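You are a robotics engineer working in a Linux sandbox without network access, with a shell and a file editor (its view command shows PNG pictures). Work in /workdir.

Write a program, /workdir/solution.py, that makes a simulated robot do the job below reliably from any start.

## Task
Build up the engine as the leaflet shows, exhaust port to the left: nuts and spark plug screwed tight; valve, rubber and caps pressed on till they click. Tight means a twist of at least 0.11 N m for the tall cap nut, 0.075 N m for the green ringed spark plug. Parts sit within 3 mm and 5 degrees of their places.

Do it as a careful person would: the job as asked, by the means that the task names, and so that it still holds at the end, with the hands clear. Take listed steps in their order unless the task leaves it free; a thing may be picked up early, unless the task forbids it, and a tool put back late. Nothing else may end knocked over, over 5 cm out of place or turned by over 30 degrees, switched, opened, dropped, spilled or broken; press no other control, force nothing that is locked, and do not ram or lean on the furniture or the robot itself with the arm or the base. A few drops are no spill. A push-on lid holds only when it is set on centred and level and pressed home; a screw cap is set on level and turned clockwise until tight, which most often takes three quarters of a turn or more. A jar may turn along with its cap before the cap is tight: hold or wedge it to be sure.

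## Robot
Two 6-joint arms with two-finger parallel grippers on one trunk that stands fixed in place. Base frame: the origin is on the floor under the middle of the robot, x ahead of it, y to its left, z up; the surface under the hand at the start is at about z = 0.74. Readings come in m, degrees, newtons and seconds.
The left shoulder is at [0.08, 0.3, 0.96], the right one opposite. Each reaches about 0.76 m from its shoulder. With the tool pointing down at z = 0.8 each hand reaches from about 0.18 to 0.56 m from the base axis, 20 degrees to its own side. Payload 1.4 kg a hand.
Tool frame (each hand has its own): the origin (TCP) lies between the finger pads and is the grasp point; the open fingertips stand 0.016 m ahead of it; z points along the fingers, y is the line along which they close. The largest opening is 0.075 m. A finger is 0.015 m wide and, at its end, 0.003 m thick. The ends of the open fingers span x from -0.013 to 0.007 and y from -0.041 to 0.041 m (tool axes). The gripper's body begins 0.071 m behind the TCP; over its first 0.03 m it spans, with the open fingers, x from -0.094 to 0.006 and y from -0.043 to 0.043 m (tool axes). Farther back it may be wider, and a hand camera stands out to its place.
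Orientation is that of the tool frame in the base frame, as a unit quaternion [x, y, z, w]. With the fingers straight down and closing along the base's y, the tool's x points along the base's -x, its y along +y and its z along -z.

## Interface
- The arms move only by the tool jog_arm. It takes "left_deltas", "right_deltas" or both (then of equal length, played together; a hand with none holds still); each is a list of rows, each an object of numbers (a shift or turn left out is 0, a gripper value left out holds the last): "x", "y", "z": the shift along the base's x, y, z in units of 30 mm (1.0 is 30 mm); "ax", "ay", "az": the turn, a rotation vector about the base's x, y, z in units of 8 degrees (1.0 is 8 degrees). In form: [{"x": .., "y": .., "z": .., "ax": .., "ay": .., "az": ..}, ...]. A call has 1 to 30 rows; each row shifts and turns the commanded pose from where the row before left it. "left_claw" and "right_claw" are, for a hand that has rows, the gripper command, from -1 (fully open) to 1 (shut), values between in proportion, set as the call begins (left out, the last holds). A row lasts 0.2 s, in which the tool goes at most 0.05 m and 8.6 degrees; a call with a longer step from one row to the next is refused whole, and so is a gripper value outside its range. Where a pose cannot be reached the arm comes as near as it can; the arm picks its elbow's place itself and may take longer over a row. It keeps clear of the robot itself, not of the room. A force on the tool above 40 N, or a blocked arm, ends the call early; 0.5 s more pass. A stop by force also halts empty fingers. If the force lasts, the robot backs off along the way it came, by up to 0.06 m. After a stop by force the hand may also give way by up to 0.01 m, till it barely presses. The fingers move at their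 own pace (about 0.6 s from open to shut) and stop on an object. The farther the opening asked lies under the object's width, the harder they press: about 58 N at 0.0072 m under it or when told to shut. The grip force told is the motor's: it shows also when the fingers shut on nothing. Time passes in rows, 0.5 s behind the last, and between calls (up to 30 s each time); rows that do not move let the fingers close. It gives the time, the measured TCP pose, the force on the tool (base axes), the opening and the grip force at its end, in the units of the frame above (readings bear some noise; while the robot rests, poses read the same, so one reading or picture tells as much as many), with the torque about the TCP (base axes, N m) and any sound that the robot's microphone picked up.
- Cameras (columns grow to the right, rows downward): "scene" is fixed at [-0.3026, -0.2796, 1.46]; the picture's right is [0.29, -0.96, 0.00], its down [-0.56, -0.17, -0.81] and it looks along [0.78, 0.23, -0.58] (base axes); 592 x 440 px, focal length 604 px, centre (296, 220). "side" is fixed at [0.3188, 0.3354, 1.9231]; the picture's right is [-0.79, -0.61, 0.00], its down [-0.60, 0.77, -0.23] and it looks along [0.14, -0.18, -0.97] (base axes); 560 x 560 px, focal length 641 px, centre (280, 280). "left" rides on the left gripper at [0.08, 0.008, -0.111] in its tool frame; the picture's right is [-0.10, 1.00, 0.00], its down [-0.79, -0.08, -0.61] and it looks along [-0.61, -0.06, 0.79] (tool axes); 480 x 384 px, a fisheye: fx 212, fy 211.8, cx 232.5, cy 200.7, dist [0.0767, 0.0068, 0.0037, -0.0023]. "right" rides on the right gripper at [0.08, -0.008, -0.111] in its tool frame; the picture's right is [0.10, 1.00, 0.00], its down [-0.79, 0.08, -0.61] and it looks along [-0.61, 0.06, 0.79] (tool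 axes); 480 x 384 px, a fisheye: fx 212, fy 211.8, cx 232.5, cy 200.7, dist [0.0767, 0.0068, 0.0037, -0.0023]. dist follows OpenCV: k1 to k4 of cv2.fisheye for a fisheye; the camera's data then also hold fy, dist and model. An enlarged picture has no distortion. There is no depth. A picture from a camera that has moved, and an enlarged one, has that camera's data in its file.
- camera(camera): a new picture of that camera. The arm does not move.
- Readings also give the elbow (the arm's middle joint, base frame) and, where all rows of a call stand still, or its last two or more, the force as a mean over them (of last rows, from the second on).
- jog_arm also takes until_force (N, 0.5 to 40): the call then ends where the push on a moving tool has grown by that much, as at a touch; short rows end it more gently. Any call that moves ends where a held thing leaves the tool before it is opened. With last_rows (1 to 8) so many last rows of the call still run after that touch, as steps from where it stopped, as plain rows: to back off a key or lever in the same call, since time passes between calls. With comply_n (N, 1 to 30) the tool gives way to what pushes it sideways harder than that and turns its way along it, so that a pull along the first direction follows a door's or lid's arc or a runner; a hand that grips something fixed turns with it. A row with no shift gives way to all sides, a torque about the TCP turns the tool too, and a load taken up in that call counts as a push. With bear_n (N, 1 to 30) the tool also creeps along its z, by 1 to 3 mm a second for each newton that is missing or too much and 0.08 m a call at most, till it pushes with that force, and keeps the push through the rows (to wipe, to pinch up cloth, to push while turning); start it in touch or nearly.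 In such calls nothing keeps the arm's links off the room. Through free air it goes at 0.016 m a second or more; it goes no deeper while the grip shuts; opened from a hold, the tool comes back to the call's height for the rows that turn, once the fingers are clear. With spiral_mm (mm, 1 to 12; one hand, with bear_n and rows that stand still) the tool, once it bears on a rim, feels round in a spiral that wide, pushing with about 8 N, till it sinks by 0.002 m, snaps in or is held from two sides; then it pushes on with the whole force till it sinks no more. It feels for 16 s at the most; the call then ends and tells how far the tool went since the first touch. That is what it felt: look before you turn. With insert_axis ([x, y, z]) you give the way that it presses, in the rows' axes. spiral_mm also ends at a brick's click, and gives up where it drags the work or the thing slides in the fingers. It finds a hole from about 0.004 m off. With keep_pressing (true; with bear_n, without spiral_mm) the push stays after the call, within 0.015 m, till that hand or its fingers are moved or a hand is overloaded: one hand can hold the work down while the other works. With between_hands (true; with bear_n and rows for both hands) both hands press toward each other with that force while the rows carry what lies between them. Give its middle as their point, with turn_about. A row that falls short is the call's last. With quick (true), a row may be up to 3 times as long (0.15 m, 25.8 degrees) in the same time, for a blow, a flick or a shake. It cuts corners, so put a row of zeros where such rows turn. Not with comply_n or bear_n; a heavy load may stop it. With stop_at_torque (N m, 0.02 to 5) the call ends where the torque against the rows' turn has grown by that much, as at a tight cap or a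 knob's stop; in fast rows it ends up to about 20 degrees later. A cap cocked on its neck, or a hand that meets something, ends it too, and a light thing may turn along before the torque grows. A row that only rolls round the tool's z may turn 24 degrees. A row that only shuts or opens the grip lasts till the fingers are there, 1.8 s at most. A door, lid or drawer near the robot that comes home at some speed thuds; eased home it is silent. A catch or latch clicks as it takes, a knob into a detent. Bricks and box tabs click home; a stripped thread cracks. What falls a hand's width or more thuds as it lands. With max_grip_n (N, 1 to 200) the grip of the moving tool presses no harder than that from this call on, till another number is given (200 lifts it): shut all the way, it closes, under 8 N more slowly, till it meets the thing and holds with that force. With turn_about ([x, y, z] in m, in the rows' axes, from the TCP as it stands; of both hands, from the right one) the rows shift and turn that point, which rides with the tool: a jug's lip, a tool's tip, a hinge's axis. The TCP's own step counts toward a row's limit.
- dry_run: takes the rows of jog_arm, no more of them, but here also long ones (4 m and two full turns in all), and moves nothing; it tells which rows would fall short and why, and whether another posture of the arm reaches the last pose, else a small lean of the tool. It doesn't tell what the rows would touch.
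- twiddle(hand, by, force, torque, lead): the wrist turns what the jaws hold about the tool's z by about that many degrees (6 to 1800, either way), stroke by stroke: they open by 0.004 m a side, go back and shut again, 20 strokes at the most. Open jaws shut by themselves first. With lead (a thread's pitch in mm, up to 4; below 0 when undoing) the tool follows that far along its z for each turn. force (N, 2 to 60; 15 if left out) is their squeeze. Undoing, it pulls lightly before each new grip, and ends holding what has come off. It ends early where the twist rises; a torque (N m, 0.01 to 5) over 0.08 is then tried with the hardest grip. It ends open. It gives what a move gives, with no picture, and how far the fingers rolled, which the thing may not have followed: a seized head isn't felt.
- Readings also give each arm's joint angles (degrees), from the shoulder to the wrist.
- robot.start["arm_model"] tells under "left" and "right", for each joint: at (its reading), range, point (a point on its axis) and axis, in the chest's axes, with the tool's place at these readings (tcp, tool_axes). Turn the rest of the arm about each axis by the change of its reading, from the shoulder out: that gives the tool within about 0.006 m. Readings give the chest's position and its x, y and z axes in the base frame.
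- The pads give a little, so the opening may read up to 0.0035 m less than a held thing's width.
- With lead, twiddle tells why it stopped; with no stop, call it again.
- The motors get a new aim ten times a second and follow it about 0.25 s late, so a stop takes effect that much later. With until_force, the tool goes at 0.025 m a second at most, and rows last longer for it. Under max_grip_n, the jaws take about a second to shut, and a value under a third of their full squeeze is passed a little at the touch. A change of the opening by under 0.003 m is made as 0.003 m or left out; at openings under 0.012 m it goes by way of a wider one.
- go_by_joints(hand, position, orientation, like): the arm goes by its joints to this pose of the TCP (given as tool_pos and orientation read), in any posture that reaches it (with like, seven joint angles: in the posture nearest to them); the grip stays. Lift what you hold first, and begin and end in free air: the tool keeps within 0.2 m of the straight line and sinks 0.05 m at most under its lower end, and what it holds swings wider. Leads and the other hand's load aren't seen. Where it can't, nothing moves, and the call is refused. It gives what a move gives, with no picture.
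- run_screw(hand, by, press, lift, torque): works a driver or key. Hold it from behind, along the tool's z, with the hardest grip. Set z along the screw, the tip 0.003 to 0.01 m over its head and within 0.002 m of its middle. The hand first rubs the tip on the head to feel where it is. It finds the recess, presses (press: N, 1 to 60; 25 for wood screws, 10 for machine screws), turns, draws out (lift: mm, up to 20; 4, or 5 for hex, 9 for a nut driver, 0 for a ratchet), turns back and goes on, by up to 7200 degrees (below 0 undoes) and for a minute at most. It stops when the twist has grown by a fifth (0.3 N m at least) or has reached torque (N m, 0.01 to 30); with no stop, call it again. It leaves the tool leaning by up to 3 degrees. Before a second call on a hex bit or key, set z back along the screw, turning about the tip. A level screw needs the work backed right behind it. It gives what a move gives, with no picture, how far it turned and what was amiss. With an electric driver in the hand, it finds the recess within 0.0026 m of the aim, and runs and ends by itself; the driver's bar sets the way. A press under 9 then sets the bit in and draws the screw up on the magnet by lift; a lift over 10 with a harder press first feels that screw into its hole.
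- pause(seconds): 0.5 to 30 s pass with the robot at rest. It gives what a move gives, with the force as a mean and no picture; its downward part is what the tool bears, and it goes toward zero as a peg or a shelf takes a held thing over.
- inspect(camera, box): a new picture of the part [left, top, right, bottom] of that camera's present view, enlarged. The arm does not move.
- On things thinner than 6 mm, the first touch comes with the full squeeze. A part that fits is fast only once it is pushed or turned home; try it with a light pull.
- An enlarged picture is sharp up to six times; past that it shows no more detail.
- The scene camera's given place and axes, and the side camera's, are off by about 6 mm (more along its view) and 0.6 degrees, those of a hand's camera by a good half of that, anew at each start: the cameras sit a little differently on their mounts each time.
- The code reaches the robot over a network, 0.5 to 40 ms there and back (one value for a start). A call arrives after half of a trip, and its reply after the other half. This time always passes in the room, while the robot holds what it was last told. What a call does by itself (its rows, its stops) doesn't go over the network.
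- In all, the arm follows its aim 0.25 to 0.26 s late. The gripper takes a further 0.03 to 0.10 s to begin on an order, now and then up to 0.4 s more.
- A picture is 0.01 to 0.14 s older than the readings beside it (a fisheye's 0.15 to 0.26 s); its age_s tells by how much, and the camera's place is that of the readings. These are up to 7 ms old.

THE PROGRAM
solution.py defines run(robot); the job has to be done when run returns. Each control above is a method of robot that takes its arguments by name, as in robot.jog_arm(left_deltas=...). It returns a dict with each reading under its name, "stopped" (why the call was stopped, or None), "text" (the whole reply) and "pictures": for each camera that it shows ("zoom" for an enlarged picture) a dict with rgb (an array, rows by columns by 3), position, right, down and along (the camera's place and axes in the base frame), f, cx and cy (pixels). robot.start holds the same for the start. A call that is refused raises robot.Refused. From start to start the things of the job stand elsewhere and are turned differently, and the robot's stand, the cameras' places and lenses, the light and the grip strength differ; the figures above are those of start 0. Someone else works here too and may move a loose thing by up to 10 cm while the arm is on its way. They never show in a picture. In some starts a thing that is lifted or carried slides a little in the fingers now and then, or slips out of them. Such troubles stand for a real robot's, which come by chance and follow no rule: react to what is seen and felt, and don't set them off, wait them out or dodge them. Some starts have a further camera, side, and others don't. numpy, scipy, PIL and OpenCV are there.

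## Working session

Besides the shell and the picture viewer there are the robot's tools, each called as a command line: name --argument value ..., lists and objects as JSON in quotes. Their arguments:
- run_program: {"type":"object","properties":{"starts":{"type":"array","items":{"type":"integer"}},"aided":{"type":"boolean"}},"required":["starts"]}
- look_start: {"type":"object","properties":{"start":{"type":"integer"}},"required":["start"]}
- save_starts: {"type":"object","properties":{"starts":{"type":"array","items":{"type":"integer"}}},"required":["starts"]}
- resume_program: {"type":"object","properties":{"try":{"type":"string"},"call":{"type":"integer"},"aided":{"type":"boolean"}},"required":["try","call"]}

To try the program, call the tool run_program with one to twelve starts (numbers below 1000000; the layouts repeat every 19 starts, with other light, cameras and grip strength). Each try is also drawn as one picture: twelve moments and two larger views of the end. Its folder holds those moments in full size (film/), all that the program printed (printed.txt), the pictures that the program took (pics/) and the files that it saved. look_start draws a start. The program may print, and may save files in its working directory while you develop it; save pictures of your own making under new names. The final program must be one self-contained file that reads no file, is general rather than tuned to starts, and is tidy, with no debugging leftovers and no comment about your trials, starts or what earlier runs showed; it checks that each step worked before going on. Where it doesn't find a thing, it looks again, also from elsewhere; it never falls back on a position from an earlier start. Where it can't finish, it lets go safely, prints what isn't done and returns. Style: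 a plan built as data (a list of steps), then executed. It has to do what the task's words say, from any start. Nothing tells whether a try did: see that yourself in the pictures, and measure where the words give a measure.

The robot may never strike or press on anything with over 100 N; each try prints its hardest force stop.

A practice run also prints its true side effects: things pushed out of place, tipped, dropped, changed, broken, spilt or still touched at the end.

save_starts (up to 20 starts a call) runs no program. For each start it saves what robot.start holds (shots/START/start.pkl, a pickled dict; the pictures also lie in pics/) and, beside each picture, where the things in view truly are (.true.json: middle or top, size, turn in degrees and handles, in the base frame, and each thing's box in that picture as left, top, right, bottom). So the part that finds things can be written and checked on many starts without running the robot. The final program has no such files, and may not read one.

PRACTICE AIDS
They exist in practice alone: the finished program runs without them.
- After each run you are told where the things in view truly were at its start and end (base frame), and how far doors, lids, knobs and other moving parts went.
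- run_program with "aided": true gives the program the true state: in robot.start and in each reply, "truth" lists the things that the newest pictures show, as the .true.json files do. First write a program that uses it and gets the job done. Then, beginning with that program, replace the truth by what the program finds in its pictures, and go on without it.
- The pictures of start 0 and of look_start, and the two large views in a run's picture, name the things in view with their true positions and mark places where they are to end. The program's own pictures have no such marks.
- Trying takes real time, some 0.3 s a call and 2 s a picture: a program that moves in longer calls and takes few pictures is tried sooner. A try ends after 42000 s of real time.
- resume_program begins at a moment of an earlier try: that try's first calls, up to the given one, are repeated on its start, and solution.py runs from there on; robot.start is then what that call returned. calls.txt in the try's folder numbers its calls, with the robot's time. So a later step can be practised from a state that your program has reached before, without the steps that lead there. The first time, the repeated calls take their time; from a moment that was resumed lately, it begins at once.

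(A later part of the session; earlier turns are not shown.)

View /tmp/a.png

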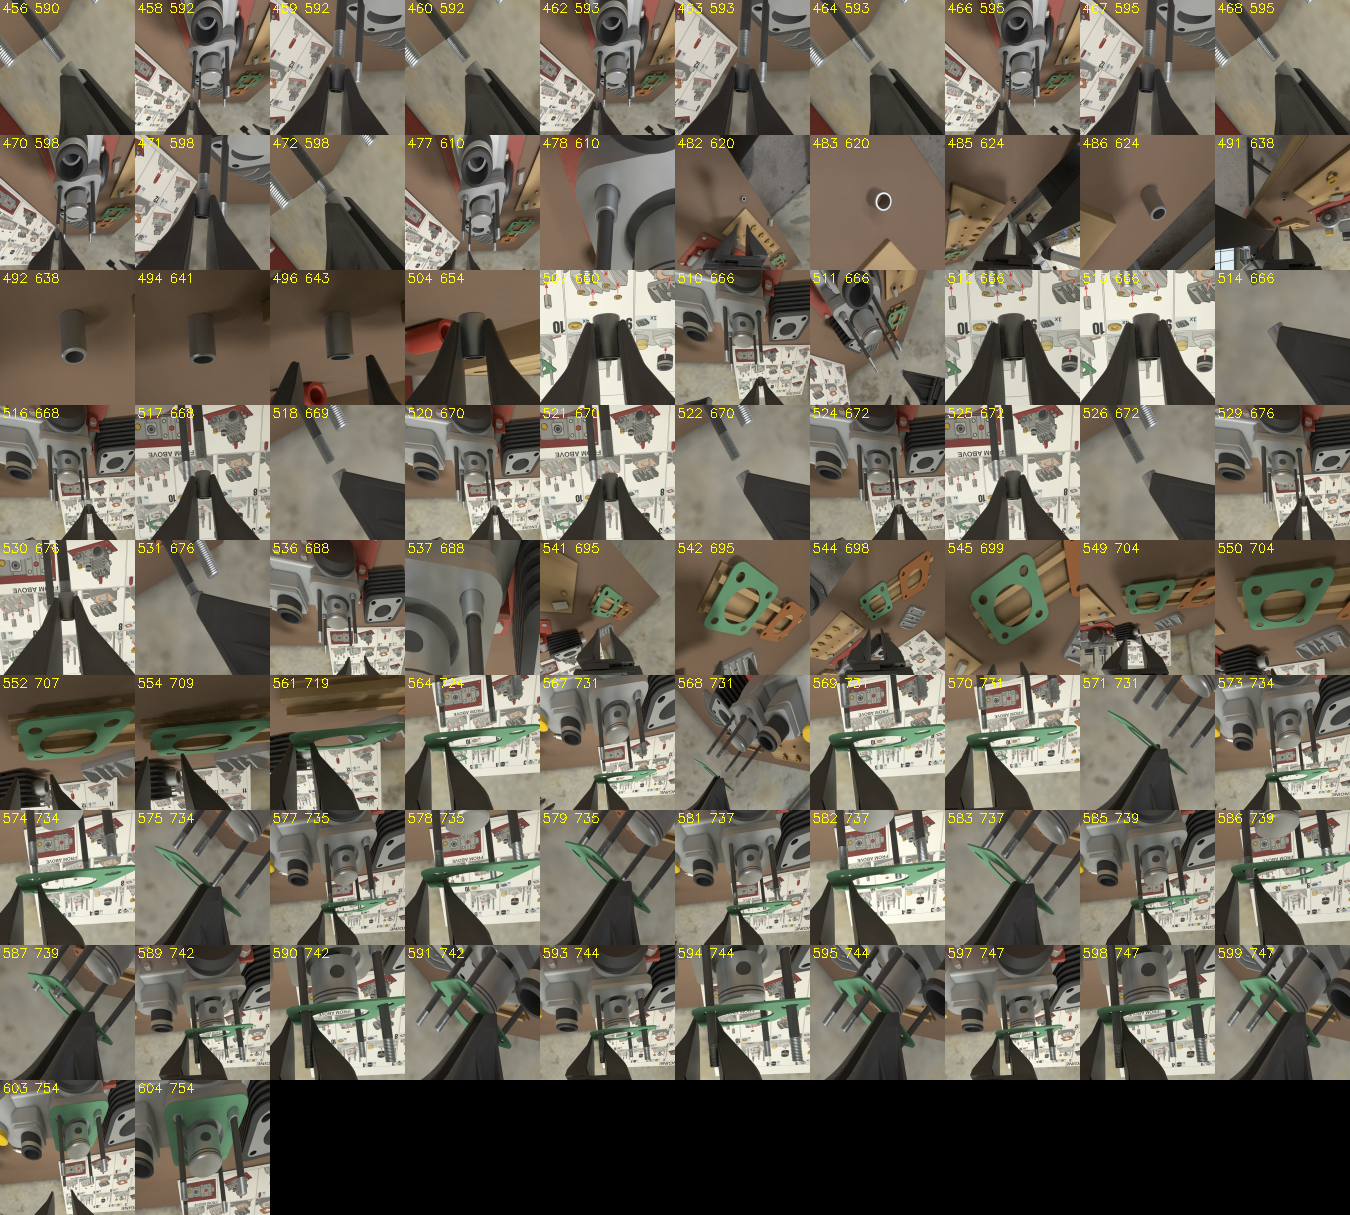

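```bash
cd /workdir; cat runs/088_start157/printed.txt | tail -30
```

```text
valve: the right arm was stopped: stopped in row 7 (right hand): the held thing left the tool; the commanded pose is now the measured one
barrel: the right arm was stopped: stopped in row 5 (right hand): the held thing left the tool; the commanded pose is now the measured one
barrel: the barrel is not where it was
barrel: the barrel is not where it was
barrel: the barrel is not where it was
barrel: the barrel is not where it was
barrel: the barrel is not where it was
barrel: the barrel is not where it was
barrel: the barrel is not where it was
Not done: barrel, head gasket, head, washer, washer, washer, washer, nut, nut, nut, nut, plug, plug cap.
```

```bash
cd /workdir; cat dev/ps.py; sed -n 600,690p runs/088_start157/calls.txt | cut -c1-170
```

```text
"""sheet of a final-build run's pictures: ps.py RUN t0 t1 [every] [cols] [px] [minf]"""
import glob,json,os,sys,cv2,numpy as np
d='/workdir/runs/'+sys.argv[1];t0,t1=map(float,sys.argv[2:4]);a=list(map(int,sys.argv[4:]))+[1,8,190,0][len(sys.argv)-4:]
every,cols,px,minf=a
ins=[(int(c[0]),float(c[1])) for c in map(str.split,open(d+'/calls.txt')) if c[-1]=='inspect']
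f=sorted(glob.glob(d+'/pics/*_zoom.png'),key=lambda f:int(os.path.basename(f).split('_')[0]))
P=[(n,t,p) for (n,t),p in zip(ins,f) if t0<=t<=t1 and json.load(open(p[:-3]+'json'))['f']>=minf][::every];ims=[]
for n,t,p in P:
    im=cv2.imread(p);im=(255*(im/255.)**(1/1.3)).astype(np.uint8);im=cv2.resize(im,(px,px),interpolation=cv2.INTER_AREA);cv2.putText(im,f'{n} {t:.0f}',(2,12),0,.42,(0,255,255),1);ims.append(im)
ims+=[ims[0]*0]*(-len(ims)%cols);print(len(P))
cv2.imwrite('/tmp/a.png',np.vstack([np.hstack(ims[k:k+cols]) for k in range(0,len(ims),cols)]))
600 748.6 s jog_arm
601 750.2 s jog_arm
602 753.6 s jog_arm
603 753.6 s inspect
604 753.9 s inspect
605 784.6 s go_by_joints
606 790.9 s jog_arm
607 793.9 s jog_arm
608 794.0 s inspect
609 794.0 s inspect
610 797.1 s jog_arm
611 797.2 s inspect
612 797.2 s inspect
613 800.2 s jog_arm
614 800.3 s inspect
615 800.4 s inspect
616 803.8 s jog_arm
617 803.9 s inspect
618 804.0 s inspect
619 807.4 s jog_arm
620 808.1 s go_by_joints
621 813.3 s jog_arm
622 813.4 s inspect
623 813.5 s inspect
624 815.6 s jog_arm
625 815.6 s inspect
626 817.4 s jog_arm
627 818.6 s jog_arm
628 819.7 s jog_arm
629 820.9 s jog_arm
630 822.0 s jog_arm
631 823.4 s jog_arm
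632 824.6 s jog_arm
633 825.7 s jog_arm
634 827.1 s jog_arm
635 828.3 s jog_arm
636 830.5 s jog_arm
637 833.3 s jog_arm
638 833.4 s inspect
639 833.6 s inspect
640 835.3 s go_by_joints
641 837.5 s jog_arm
642 838.9 s jog_arm
643 840.4 s jog_arm
644 841.2 s go_by_joints
645 848.6 s jog_arm
646 849.8 s jog_arm
647 854.3 s jog_arm
648 855.0 s go_by_joints
649 861.1 s jog_arm
650 861.2 s inspect
651 861.2 s inspect
652 896.6 s jog_arm
653 900.9 s jog_arm
654 901.6 s go_by_joints
655 907.7 s jog_arm
656 907.8 s inspect
657 907.8 s inspect
658 913.5 s jog_arm
659 918.2 s jog_arm
660 919.0 s go_by_joints
661 925.0 s jog_arm
662 925.1 s inspect
663 925.1 s inspect
664 931.2 s jog_arm
665 936.2 s jog_arm
666 937.0 s go_by_joints
667 942.9 s jog_arm
668 942.9 s inspect
669 943.0 s inspect
670 948.4 s jog_arm
671 953.6 s jog_arm
672 954.4 s go_by_joints
673 960.5 s jog_arm
674 960.5 s inspect
675 960.6 s inspect
676 966.3 s jog_arm
677 971.7 s jog_arm
678 972.4 s go_by_joints
679 978.3 s jog_arm
680 978.4 s inspect
681 978.5 s inspect
682 984.2 s jog_arm
683 989.3 s jog_arm
684 990.0 s go_by_joints
685 996.1 s jog_arm
686 996.2 s inspect
687 996.2 s inspect
688 1001.8 s jog_arm
```

```bash
cd /workdir; python3 dev/ps.py 088_start157 790 1002 1 7 200 0
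```

```text
27
```

View /tmp/a.png

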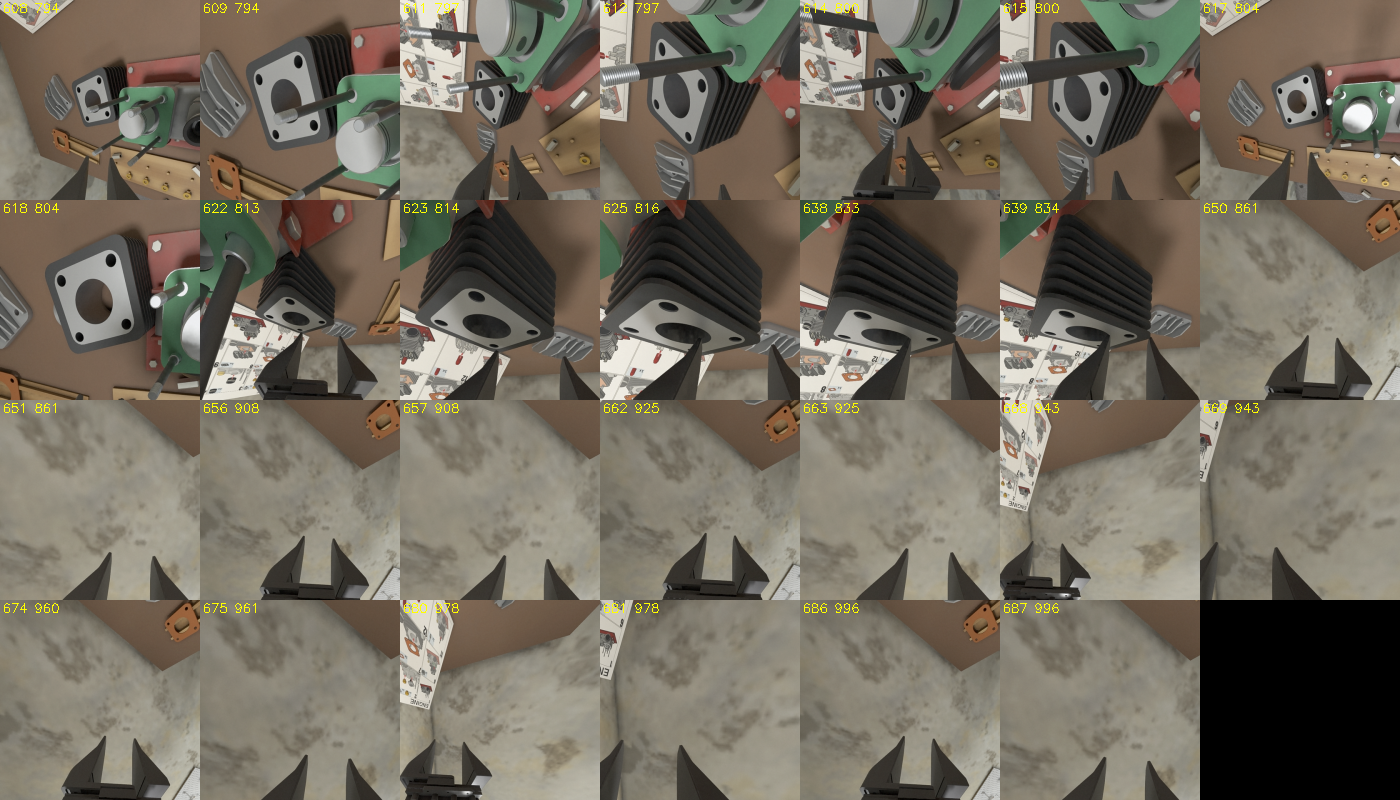

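```bash
cd /workdir; cat src/j_job.py
```

```text
# ---------------------------------------------------------------- carrying the plan out

class Job(Fitter):
    """Does the steps of a plan, checks each, and tries again where one goes wrong."""

    def __init__(self, robot):
        super().__init__(robot)
        self.done, self.parts, self.attempts, self.tried = 0, {}, 0, []
        self.part, self.worker, self.placed, self.clicks, self.raked = None, None, False, 0, []

    def seat(self, step, spin=np.eye(4), height=0.0):
        """The pose of a step's part, so many mm over its seat."""
        bearer = self.engine if step.bearer is None else self.things(step.bearer)[0]
        return pose(apply(bearer.world(), np.array(step.seat) * MM) + height * MM * Z, self.engine.T[:3, :3]) @ spin

    def goal(self, step, part, arm):
        """The station at which an arm fits a part."""
        point = self.seat(step)[:3, 3]

        def extra(arm, poses):
            cost = steepness(poses) * (step.finish == "press")
            cost += sum(2 * likeness(poses, T) for T in self.tried)
            if step.kind in (DOWEL, NUT):
                cost += 1.5 * (unit(point - (poses @ arm.mount)[:, :3, 3])[:, 2] < -0.94)
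            if step.kind is BARREL:
                cost[poses[:, 2, 2] > -math.cos(43 * DEG)] = np.inf
            if step.finish == "screw":
                lean = np.arccos(-poses[:, 2, 2])
                cost += np.minimum(((lean - 36 * DEG) / (25 * DEG)) ** 2 + (poses[:, 2, 0] > 0), 1.5)
                for turn_by in (0.7, 1.5):
                    cost += 0.4 * (arm.linkage.readings(about(point, rot(-Z * turn_by)) @ poses)[1] < 3 * DEG)
            return cost

        return Station(arm, part, self.seat(step, height=step.low), self.headroom(step), False, extra)

    def headroom(self, step):
        return (step.gates[0] - step.low) * MM + 0.02

    def moves(self, step, part):
        return plan_moves(self.arms, part, [self.goal(step, part, arm).screen() for arm in self.arms])

    # ---- getting a part into the hand

    def renew(self, part):
        """Have a close look at a loose part, and look for it if it has gone."""
        return self.look_at(part) or self.search(part.kind, part.centre())

    def choose(self, step):
        """The part to take next, which may be one that is in the way, and the move for it."""
        if not self.loose(step.kind):
            self.search(step.kind, None if self.part is None else self.part.centre())
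        parts, options = self.loose(step.kind), []
        for part in sorted(parts, key=lambda one: (one is not self.part, norm(one.centre() - self.engine.centre()))):
            options.append((self.moves(step, part)[1] if len(parts) > 1 else 0, part))
            if options[-1][0] < 2 * REGRASP_COST + 2:
                break
        part = min(options, key=lambda option: option[0])[1]
        self.part = self.renew(part)
        self.part.shunned = part.shunned
        better_seen = part.sure and not self.part.sure and plan_aside(self.arms, self.part)
        if better_seen:
            return self.part, better_seen
        moves, cost = self.moves(step, self.part)
        trace('plan', self.part.name, cost, describe(self, moves))
        arm = self.nearest_arm(self.part.centre())
        if step.kind.drags.any() and (not moves or cost > 4 and remoteness(self.arms, self.part.T)):
            if len(self.raked) < 3 and plan_rake(self.arms, self.part, self.raked):
                return self.part, None
            moves = [move for move in [plan_drag(arm, self.part)] if move] or moves
            trace('drag plan', describe(self, moves))
        if moves:
            return self.part, moves[0]
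        return self.clear_way(step, self.part)

    def clear_way(self, step, part):
        """A loose part that keeps the hands from this one, and a move to take it aside; else this one and None."""
        others = [body for body in self.room.bodies if isinstance(getattr(body, "kind", None), Kind)
                  and not body.fitted and body is not part and norm(body.centre() - part.centre()) < 0.2]
        for other in sorted(others, key=lambda body: norm(body.centre() - part.centre()) - body.shape.radius):
            self.room.bodies.remove(other)
            helps = self.moves(step, part)[0]
            self.room.bodies.append(other)
            if helps and plan_aside(self.arms, other):
                other = self.renew(other)
                move = plan_aside(self.arms, other)
                if move:
                    return other, move
        return part, None

    def draw_out(self, part):
        """Rake a part that no hand can take to where one can."""
        plan = plan_rake(self.arms, part, self.raked)
        if plan is None:
            raise Trouble(f"no hand can get at the {part.name}")
        self.raked.append(plan)
        self.rake(part, *plan, 7.5 if part.kind is HEAD else min(1 + len(self.raked), 5))

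    def make_room(self, plan):
        """Take those loose parts aside that will be out of reach once the tall parts of a plan are on."""
        tall = [Body("ghost", step.kind.shape, self.seat(step)) for step in plan if step.kind.weight]
        for part in self.loose(NUT) + self.loose(WASHER) + self.loose(PLUG) + self.loose(PLUG_CAP):
            bodies, now = self.room.bodies, awkwardness(self.arms, part, part.T)
            self.room.bodies = [body for body in bodies if body not in self.things(BARREL, HEAD)] + tall
            later = awkwardness(self.arms, part, part.T)
            self.room.bodies = bodies
            trace('room', part.name, now, later)
            if later > now + 3:
                part = self.renew(part)
                move = plan_aside(self.arms, part)
                if move:
                    self.take(move, part)
                    self.put_down(move.arm, move.goal)

    def fetch(self, step):
        """Take a step's part, putting it down on the way where need be. Gives the arm and the part's spin."""
        for arm in self.arms:
            if arm.load is not None:
                arm.other.park()
                spin = self.goal(step, arm.load, arm).best() if self.examine_load(arm) else None
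                if spin is not None:
                    return arm, spin
                self.put_down(arm)
        for _ in range(8):
            part, move = self.choose(step)
            if move is None:
                self.draw_out(part)
                continue
            try:
                seen = self.drag(move, part) if move.drag else self.take(move, part)
            except Trouble:
                holds = part.kind.holds
                part.shunned = part.shunned + np.exp(-np.sum((holds - holds[move.hold]) ** 2, (1, 2)) / 0.15)
                raise
            if move.drag:
                continue
            spin = self.goal(step, part, move.arm).best() if move.final and seen else None
            if spin is not None:
                return move.arm, spin
            self.put_down(move.arm, None if move.final else move.goal)
        raise Trouble(f"no hold on the {step.kind.name} serves")

    # ---- putting it on

    def put_on(self, step, arm, spin):
        """Take the load to its seat and let it go there."""
        part, gate = arm.load, step.gates[0]
        for _ in range(3):
            hold = part.T
            high = self.seat(step, spin, gate + (45 if part.kind.weight else 22))
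            arm.travel(arm.postures(high @ inv(hold))[0], rest=3)
            self.examine_load(arm)
            spin = spin @ inv(part.spun_to(hold)) @ part.T
            if norm(between(hold, part.spun_to(hold)) * SPAN) < 3 * MM:
                break
            spin = self.goal(step, part, arm).best()
            if spin is None:
                raise Trouble(f"the {part.name} has shifted in the fingers")
        if part.kind is NUT:
            self.check_ends(arm)
        way = [self.seat(step, spin, height) @ inv(part.T) for height in np.linspace(step.low, gate + 40, 4)]
        self.tried.append(way[0])
        self.watched = self.watch(arm, self.seat(step, spin, gate), arm.postures(np.array(way))[0])
        trace('watched', self.watched)
        for gate in step.gates:
            self.insert(arm, lambda: self.seat(step, spin, gate), step, gate != step.gates[0])
        finish = {"drop": self.drop, "aim": self.aim, "bed": self.bed, "press": self.press, "screw": self.start}
        try:
            finish[step.finish](step, arm, spin)
        except Trouble as trouble:
            print(f"{part.name}: {trouble}")
        if step.finish == "press" and not self.clicked():
            if self.depth_in(arm, lambda: self.seat(step, spin, gate)) < step.enough * MM:
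                raise Trouble(f"the {part.name} has not gone in")
        self.placed = True
        self.release(arm, max(self.headroom(step), HOVER))
        return arm

    def drop(self, step, arm, spin):
        if gap(self.seat(step), arm.load.world())[2] > (step.low + 3) * MM:
            self.bring_to(arm, self.seat(step, spin), step.low * MM)

    def aim(self, step, arm, spin):
        self.bring_to(arm, self.seat(step, spin), (step.low + 2) * MM)
        self.align(arm, lambda: self.seat(step, spin, step.low - 4), 0.55 * MM, 6)

    def bed(self, step, arm, spin):
        part = arm.load
        self.bring_to(arm, self.seat(step, spin), -2 * MM)
        for force in (3, 5, 7, 9):
            self.follow_load(arm, part.world()[:3, 3])
            trace('bed', G6(self.seat(step, spin), part.world()))
            if self.standing(step, part) < 1.5 * MM:
                break
            arm.shake(part.centre(), 2 * MM, 4 * DEG, force + part.kind.weight / 2)

    def press(self, step, arm, spin):
        part = arm.load
        if gap(self.seat(step), part.world())[2] > 6 * MM:
            self.bring_to(arm, self.seat(step, spin), 2 * MM)
        arm.jaws(0, rows=3)
        for force in (12, 20, 28, 36):
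            if self.clicked():
                break
            arm.press(part.world()[:3, 3], force)
            trace('press', force, self.room.clicks, G6(self.seat(step, spin), part.world()), said(arm.reply))

    def start(self, step, arm, _spin):
        """Set the load on its thread, and give it a first turn if there is room for that."""
        part, point = arm.load, self.seat(step)[:3, 3]
        arm.sink(part.world()[:3, 3], 3 * MM)
        arm.other.park()
        poses = np.array([about(point, rot(-Z * k * STRIDE)) @ arm.hand.T for k in range(1, 9)])
        path, room = arm.postures(poses)
        room = np.minimum(room, arm.postures(shifted(poses, HOVER * exit_way(poses)))[1])
        able = [left > 3 * DEG and arm.clearance(q[None], arm.opening + 0.008, [part]) > 2 * MM
                for q, left in zip(path, room)]
        count = (able + [False]).index(False)
        trace('start', count * 7.5, G6(self.seat(step, _spin), part.world()))
        if count:
            arm.follow(path[:count], rest=1, push=arm.leaning(-2 * Z, point))

    # ---- seeing that it is home

    def clicked(self):
        """Whether something has clicked home in this step."""
        return self.room.clicks > self.clicks

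    def standing(self, step, part):
        """How high the highest point of a part's base is over its seat."""
        base = level(polygon(0.7 * part.shape.high[0], 8), 0)
        return float(apply(part.world(), base)[:, 2].max() - self.seat(step)[2, 3])

    def secure(self, step, arm):
        """See that the part which has been let go is home, and help it there if it is not."""
        part = self.part
        spin = min(part.kind.spins, key=lambda spin: norm(gap(self.seat(step, spin), part.world())[3:]))
        for force in (25, 35, 45, 55, None):
            if not self.locate(arm, part, self.hangs(step, spin)):
                self.placed = False
                raise Trouble(f"the {part.name} is not at its seat")
            if step.finish == "screw":
                if self.screw(part, self.seat(step), THREADS[part.kind]):
                    return
                raise Trouble(f"the {part.name} is not tight")
            height = self.standing(step, part)
            trace('standing', height * 1000, self.clicked())
            if height < 2.5 * MM and (self.clicked() or step.finish != "press" or force is None):
                return
            if step.kind.order == 4 and height > (step.gates[0] - 6) * MM:
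                self.lift_off(step, part)
            if force is not None:
                arm = self.thumb(part, force) if step.finish == "press" else self.tamp(step, part, spin, force > 40)
        raise Trouble(f"the {part.name} does not go home")

    def hangs(self, step, spin):
        """The seat, and the poses in which a part may hang over it."""
        if step.finish == "screw":
            return [self.seat(step, spin @ turn(Z, a * DEG), height) for height in (6, 3, 0, 9) for a in (0, 20, 40)]
        poses = [self.seat(step, spin, height) for height in (0, 4, 8, 11)]
        if step.kind.order == 4:
            tilts = [rot(self.engine.T[:3, :3] @ unit(X - Y) * way * 7 * DEG) for way in (1, -1)]
            poses += [about(poses[1][:3, 3], tilt) @ self.seat(step, spin, 5.5) for tilt in tilts]
            perch = self.seat(step, spin, step.gates[0])
            poses += [perch] + [perch @ T @ about(0.029 * X, rot(-Y * tilt * DEG)) @ pose(-tilt / 5 * MM * X) @ inv(T)
                                for T in QUARTER_TURNS for tilt in (12, 22)]
        return poses

    def lift_off(self, step, part):
        """Take back a part that has come to lie on the tips of the studs."""
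        moves = self.moves(step, part)[0]
        if moves:
            self.take(moves[0], part)
            self.placed = False
        raise Trouble(f"the {part.name} has caught on the studs")

    def thumb(self, part, force):
        """Press on the top of a part with the fingertips."""
        top = part.shape.high[2] * Z
        arm = self.touch(part, top, PRESS_OPENINGS.get(part.kind, 0.0))
        arm.press(apply(part.world(), top), force)
        trace('thumb', force, said(arm.reply))
        arm.lift(HOVER * Z, rest=3)
        return arm

    def tamp(self, step, part, spin, stirring):
        """Push a hanging part down and towards its place, with the fingers astride the stud where it is highest."""
        seat, top = self.seat(step, spin), min(part.shape.high[2], 0.012 if part.kind is HEAD else 1)
        spots = [apply(inv(seat), self.place(x, y)) * [1, 1, 0] + top * Z for x, y in STUDS]
        spots = [spot for spot in spots if norm(spot[:2]) < part.shape.radius]
        spot = max(spots, key=lambda spot: apply(part.world(), spot)[2])
        point, out = apply(part.world(), spot), unit((apply(seat, spot) - self.place(0, 0)) * [1, 1, 0])
        opening = 0.008 if part.kind is DOWEL else STRADDLE
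        arm = self.touch(part, spot, opening, lambda poses: 2 * (poses[:, :3, 1] @ out) ** 2)
        way = (apply(seat, spot) - point) * [1, 1, 0]
        way += MM * unit(way)
        path = arm.postures(np.array([shifted(arm.hand.T, way * share) for share in np.linspace(0.2, 1, 5)]))[0]
        arm.follow(path, push=arm.leaning(-1.5 * Z, point))
        if stirring:
            arm.shake(point, 0.12 * opening, 0, 2)
        arm.play([arm.q])
        arm.lift(HOVER * Z, rest=3)
        arm.retreat()
        return arm

    # ---- the whole

    def persist(self, name, action, attempts):
        """Call an action till it goes through. Tells whether it did."""
        for _ in range(attempts):
            try:
                action()
                return True
            except (Trouble, self.robot.Refused, ValueError, IndexError, cv2.error) as trouble:
                print(f"{name}: {trouble}")
                troubled(self, trouble)
        return False

    def look_round(self):
        """Find the things on the bench, with a second look from nearer if any is missing."""
        self.recover()
        self.survey(self.bench_cells())
        if any(len(self.things(sort)) < sort.count for group in BIG_THINGS + SMALL_THINGS for sort in group):
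            self.survey(self.bench_cells(), (0.26, 0.36))
        checkpoint(self, 'surveyed')

    def prepare(self):
        """Get ready for the plan. Tells whether that worked."""
        stages = self.raise_hands, self.get_bearings, self.look_round
        return all(self.persist("getting ready", stage, 3) for stage in stages)

    def attempt(self, step):
        """Go on with a step from wherever the last attempt has left it. Every other time, the part is taken afresh."""
        self.attempts += 1
        self.recover(None if self.attempts % 2 else self.part)
        if step.kind is BARREL and self.attempts in (1, 3):
            self.make_room(PLAN)
        if not self.placed:
            self.worker = self.put_on(step, *self.fetch(step))
            checkpoint(self, 'placed ' + step.kind.name)
        self.secure(step, self.worker)

    def do(self, step):
        """Do one step, and count its part to the engine from then on. Tells whether that worked."""
        self.part, self.worker, self.clicks = self.parts.pop(step, None), None, self.room.clicks
        self.placed, self.attempts, self.tried, self.raked, self.strokes = self.part is not None, 0, [], [], []
        if self.placed:
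            self.part.hand_over(None)
            self.part.fitted = False
        if not self.persist(step.kind.name, functools.partial(self.attempt, step), ATTEMPTS):
            return False
        T, seat = self.part.world(), self.seat(step)
        middle = (seat if step.finish == "screw" else T)[:2, 3]
        self.part.place(pose((*middle, seat[2, 3]), swing(T[:3, 2], Z) @ T[:3, :3]))
        self.part.hand_over(self.engine)
        self.part.fitted, self.parts[step] = True, self.part
        return True

    def work(self, plan):
        """Do the steps of a plan in their order, up to the first that fails."""
        while self.done < len(plan) and self.do(plan[self.done]):
            self.done += 1
            checkpoint(self, f'done {self.done} {plan[self.done - 1].kind.name}')

    def stand_clear(self):
        """Set down whatever the hands still hold, and take them out of the way."""
        self.recover()
        for arm in self.arms:
            arm.park()


def run(robot):
    job = Job(robot)
    if job.prepare():
        job.work(PLAN)
    job.persist("standing clear", job.stand_clear, 4)
    left = [step.kind.name for step in dict.fromkeys(PLAN) if step not in job.parts]
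    print(f"Not done: {', '.join(left)}." if left else "The engine is built up.")
```

```bash
cd /workdir; cat src/gs_survey.py
```

```text
# ---------------------------------------------------------------- finding the things on the bench

FIXTURES = [BLOCK, BOARD, RACK, LEAFLET]
BIG_THINGS = [[BLOCK, BOARD], [BASE_GASKET], [HEAD_GASKET], [RACK], [BARREL, HEAD], [LEAFLET]]
SMALL_THINGS = [[OIL_CAP, WASHER], [PLUG_CAP], [VALVE, RUBBER, PLUG], [NUT, DOWEL]]


class Survey(Eyes):
    """Looking over the bench."""

    def __init__(self, robot):
        super().__init__(robot)
        self.eyes = []

    def things(self, *sorts):
        return [body for body in self.room.bodies if getattr(body, "kind", None) in sorts]

    def loose(self, kind):
        return [part for part in self.things(kind) if not part.fitted]

    def nearest_arm(self, point):
        return min(self.arms, key=lambda arm: norm(arm.linkage.foot - point))

    def bench_cells(self):
        grid = np.array(list(itertools.product(np.arange(-0.54, 0.53, 0.025), np.arange(-0.25, 0.33, 0.025))))
        cells = apply(self.engine.T, level(grid, 0.01))
        return cells[(cells[:, 0] > 0.18) & (self.engine.shape.distance(level(grid, 0.014)) > 0.003)]

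    def scan(self, cells, times, far=(0.33, 0.45)):
        """Pictures that show each of these points from so many sides. The camera shuns the places of earlier scans."""
        wanted, tries, sides, earlier = np.full(len(cells), times), np.zeros(len(cells)), [], self.eyes
        apart = np.linalg.norm(cells[:, None] - cells, axis=2)

        def want(eyes):
            return sum(6 * np.exp(-np.sum((eyes - eye) ** 2, 1) / 0.12 ** 2) for eye in earlier)

        for _ in range(6 * times):
            worth = wanted * (tries < times)
            if worth.sum() < max(len(cells) / 30, 1):
                return
            chosen = np.argmax((apart < 0.2) @ worth * (worth > 0))
            target = cells[chosen]
            tries[apart[chosen] < 0.09] += 1
            arm = self.nearest_arm(target)
            arm.other.park()
            covers = self.covers(arm) + [self.room.trunk]
            if not arm.face(target, far, (45, 90), want, lambda eye: unhidden(eye, target[None], covers)[0]):
                continue
            views = [arm.picture(target, 0.3)]
            earlier.append(views[0].eye())
            way = earlier[-1] - cells
            local = apply(inv(views[0].frame.world()), cells)
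            todo = (wanted > 0) & (np.linalg.norm(way, axis=1) < 0.55) & (unit(way)[:, 2] > 0.6)
            todo &= np.all(np.abs(local[:, :2]) < local[:, 2:] * [1.3, 1.0], axis=1)
            for side in sides:
                todo &= np.sum(side * unit(way), 1) < math.cos(15 * DEG)
            todo[todo] = unhidden(earlier[-1], cells[todo], covers + views[0].covers)
            todo &= past_balls(earlier[-1], cells, views[0].limbs)
            sides.append(np.zeros_like(cells))
            while todo.any() and len(views) < 9:
                gain = (apart < 0.1) @ (todo * 1.0) * todo
                if gain.max() < 6 and len(views) > 1:
                    break
                views.append(arm.picture(cells[todo & (apart[gain.argmax()] < 0.1)].mean(0), 0.11))
                shown = todo & views[-1].inside(views[-1].project(cells), 25)
                wanted[shown] -= 1
                sides[-1][shown] = unit(way[shown])
                todo[shown], todo[gain.argmax()] = False, False
            yield from views

    def close_views(self, part, count):
        """A wide and a close picture of a part from each of so many sides; one of them shows an end of it."""
        point, radius, axis, ways = part.centre(), part.shape.radius, part.world()[:3, 2], []
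        ring = point + level(np.vstack([polygon(0.7 * radius, 6), [0, 0]]), 0)

        def want(eyes):
            way = unit(eyes - point)
            side_on = 3 * np.maximum(0.6 - abs(way @ axis), 0)
            return sum((5 * np.exp(-np.sum((way - old) ** 2, 1) / 0.35 ** 2) for old in ways), side_on)

        def sees(share, eye):
            covers = [body for body in self.room.bodies + [self.room.trunk]
                      if body is not part and body.shape.distance(apply(inv(body.world()), point[None]))[0] > 0]
            return unhidden(eye, ring, covers).mean() > share

        nearest = self.nearest_arm(point)
        for _ in range(count):
            for share, arm in itertools.product((0.8, 0.4), (nearest, nearest.other)):
                arm.other.park()
                if arm.face(point, (0.17 + radius, 0.3 + radius), (40, 90), want, functools.partial(sees, share)):
                    yield from (arm.picture(point, 0.2), arm.picture(point, radius + 0.025))
                    ways.append(unit(apply(arm.hand.T, arm.mount[:3, 3]) - point))
                    break

    def hints(self):
        """Where things are likely to be, going by those that have been found."""
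        hints = []
        for board in self.things(BOARD):
            hints += [(WASHER, board.T @ pose((x * MM, y * MM, 0.015))) for x, y in WASHER_RIBS]
            hints += [(NUT, board.T @ pose((x * MM, y * MM, 0.008))) for x, y in PEGS[:4]]
        for gasket in self.loose(BASE_GASKET) + self.loose(HEAD_GASKET):
            under = pose((*gasket.T[:2, 3], TABLE), rot(Z * heading(gasket.T[:3, 0])))
            hints += [(RACK, T @ pose(0.06 * X)) for T in under @ QUARTER_TURNS]
        return hints

    def finder(self, views, sought):
        for arm in self.arms:
            if arm.bench is None and any(view.arm is arm for view in views):
                arm.bench = bench_tint([view for view in views if view.arm is arm], self.bench_cells())
        return Finder(self.room, views, sought)

    def survey(self, cells, far=(0.33, 0.45), sought=None):
        """Look over these points of the bench for all the things that are not yet known."""
        views = list(self.scan(cells, 2, far))
        self.room.bodies = [body for body in self.room.bodies if body.name != "unknown"]
        finder = self.finder(views, sought)
        for groups in (BIG_THINGS, SMALL_THINGS):
            for group in groups:
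                wanted = [sort for sort in group for _ in range(sort.count - len(self.things(sort)))]
                if wanted:
                    finder.find(wanted, self.hints())
            if groups is BIG_THINGS:
                finder.align(self.things(*FIXTURES))

    def port_votes(self, view, barrel):
        """How strongly a picture speaks for or against the exhaust port's being on each side of the barrel.

        Grey speaks for it only where that cannot be the colour of something behind."""
        bare, others = Body("barrel", BARE_BARREL, barrel.T), [body for body in self.room.bodies if body is not barrel]
        covers, votes = view.covers + others + [bare], []
        fit([(view, bare)], [bare.doubt(2 * MM, 0.5 * DEG)], covers, reach=4 * MM)
        for T in bare.T @ QUARTER_TURNS:
            points, normals = apply(T, PORT_WALL), unit((PORT_WALL - PORT_HEIGHT * Z) * [0, 1, 1]) @ T[:3, :3].T
            points = points[(np.sum(normals * unit(view.eye() - points), 1) > 0.5) & view.inside(view.project(points))]
            points = points[unhidden(view.eye(), points, covers)]
            colour = view.tints(points, []) - view.arm.bench
            ground = view.on_level(view.project(points), TABLE + 2 * MM)
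            grey, bright = np.clip([-2 - 10 * colour[:, :2].sum(1), (colour[:, 2] + 0.4) / 0.3], -1, 1)
            plain = unhidden(view.eye(), ground, others) & on_bench(self.room, ground)
            votes.append(np.minimum(grey, np.where(unhidden(view.eye(), ground, [bare]), plain, bright)).sum() / 40)
        return np.array(votes)

    def find_port(self, barrel, views):
        """Turn the barrel by quarters till its exhaust port is where pictures show it, and note if that is sure."""
        votes = np.zeros(4)
        for view in itertools.islice(itertools.chain(views, self.close_views(barrel, 6)), 1, None, 2):
            votes += self.port_votes(view, barrel)
            barrel.sure = np.diff(np.sort(votes))[-1] > 1
            trace('port', votes)
            if barrel.sure:
                break
        barrel.T = barrel.T @ QUARTER_TURNS[votes.argmax()]

    def look_at(self, part):
        """Find a loose part anew from close by, however it lies. Gives None if it is not there.

        A faint find holds only if pictures from further sides bear it out."""
        further, last = self.close_views(part, 7), None
        views = list(itertools.islice(further, 4))
        if not views:
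            return part
        self.room.bodies.remove(part)
        while views:
            finder, hint = self.finder(views, part.kind), (last or part).rested(self.room)
            finder.align([body for body in self.things(*FIXTURES) if norm(body.centre() - part.centre()) < 0.25])
            found = next(iter(finder.find([part.kind], [(part.kind, hint)], [part.centre()], 0.52)), None)
            for view in views[1::2]: show(view, [found] if found else [], 'look at')
            trace('look at', part.name, found and (gap(part.T, found.T) * np.repeat([1000, 1 / DEG], 3), round(float(found.merit), 2)))
            if found is None:
                break
            again = (last and norm(found.centre() - last.centre()) < 4 * MM
                     and angle(found.T[:3, 2], last.T[:3, 2]) < 10 * DEG)
            if found.merit > (0.64 if again else 0.8):
                found.T = found.rested(self.room, 4 * DEG)
                if part.kind is BARREL:
                    self.find_port(found, views)
                return found
            views, last = list(itertools.islice(further, 4)), found
            self.room.bodies.remove(found)
        return None

    def search(self, kind, last):
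        """Look for a part round the place where it was last known to be, and then all over the bench."""
        cells = self.bench_cells()
        nearby = [] if last is None else [(cells[np.linalg.norm((cells - last)[:, :2], axis=1) < 0.15], (0.26, 0.38))]
        for area, far in nearby + [(cells, (0.33, 0.45)), (cells, (0.26, 0.36))]:
            self.survey(area, far, kind)
            for part in self.loose(kind):
                part = self.look_at(part)
                if part is not None:
                    return part
        raise Trouble(f"no {kind.name} is to be found")
```

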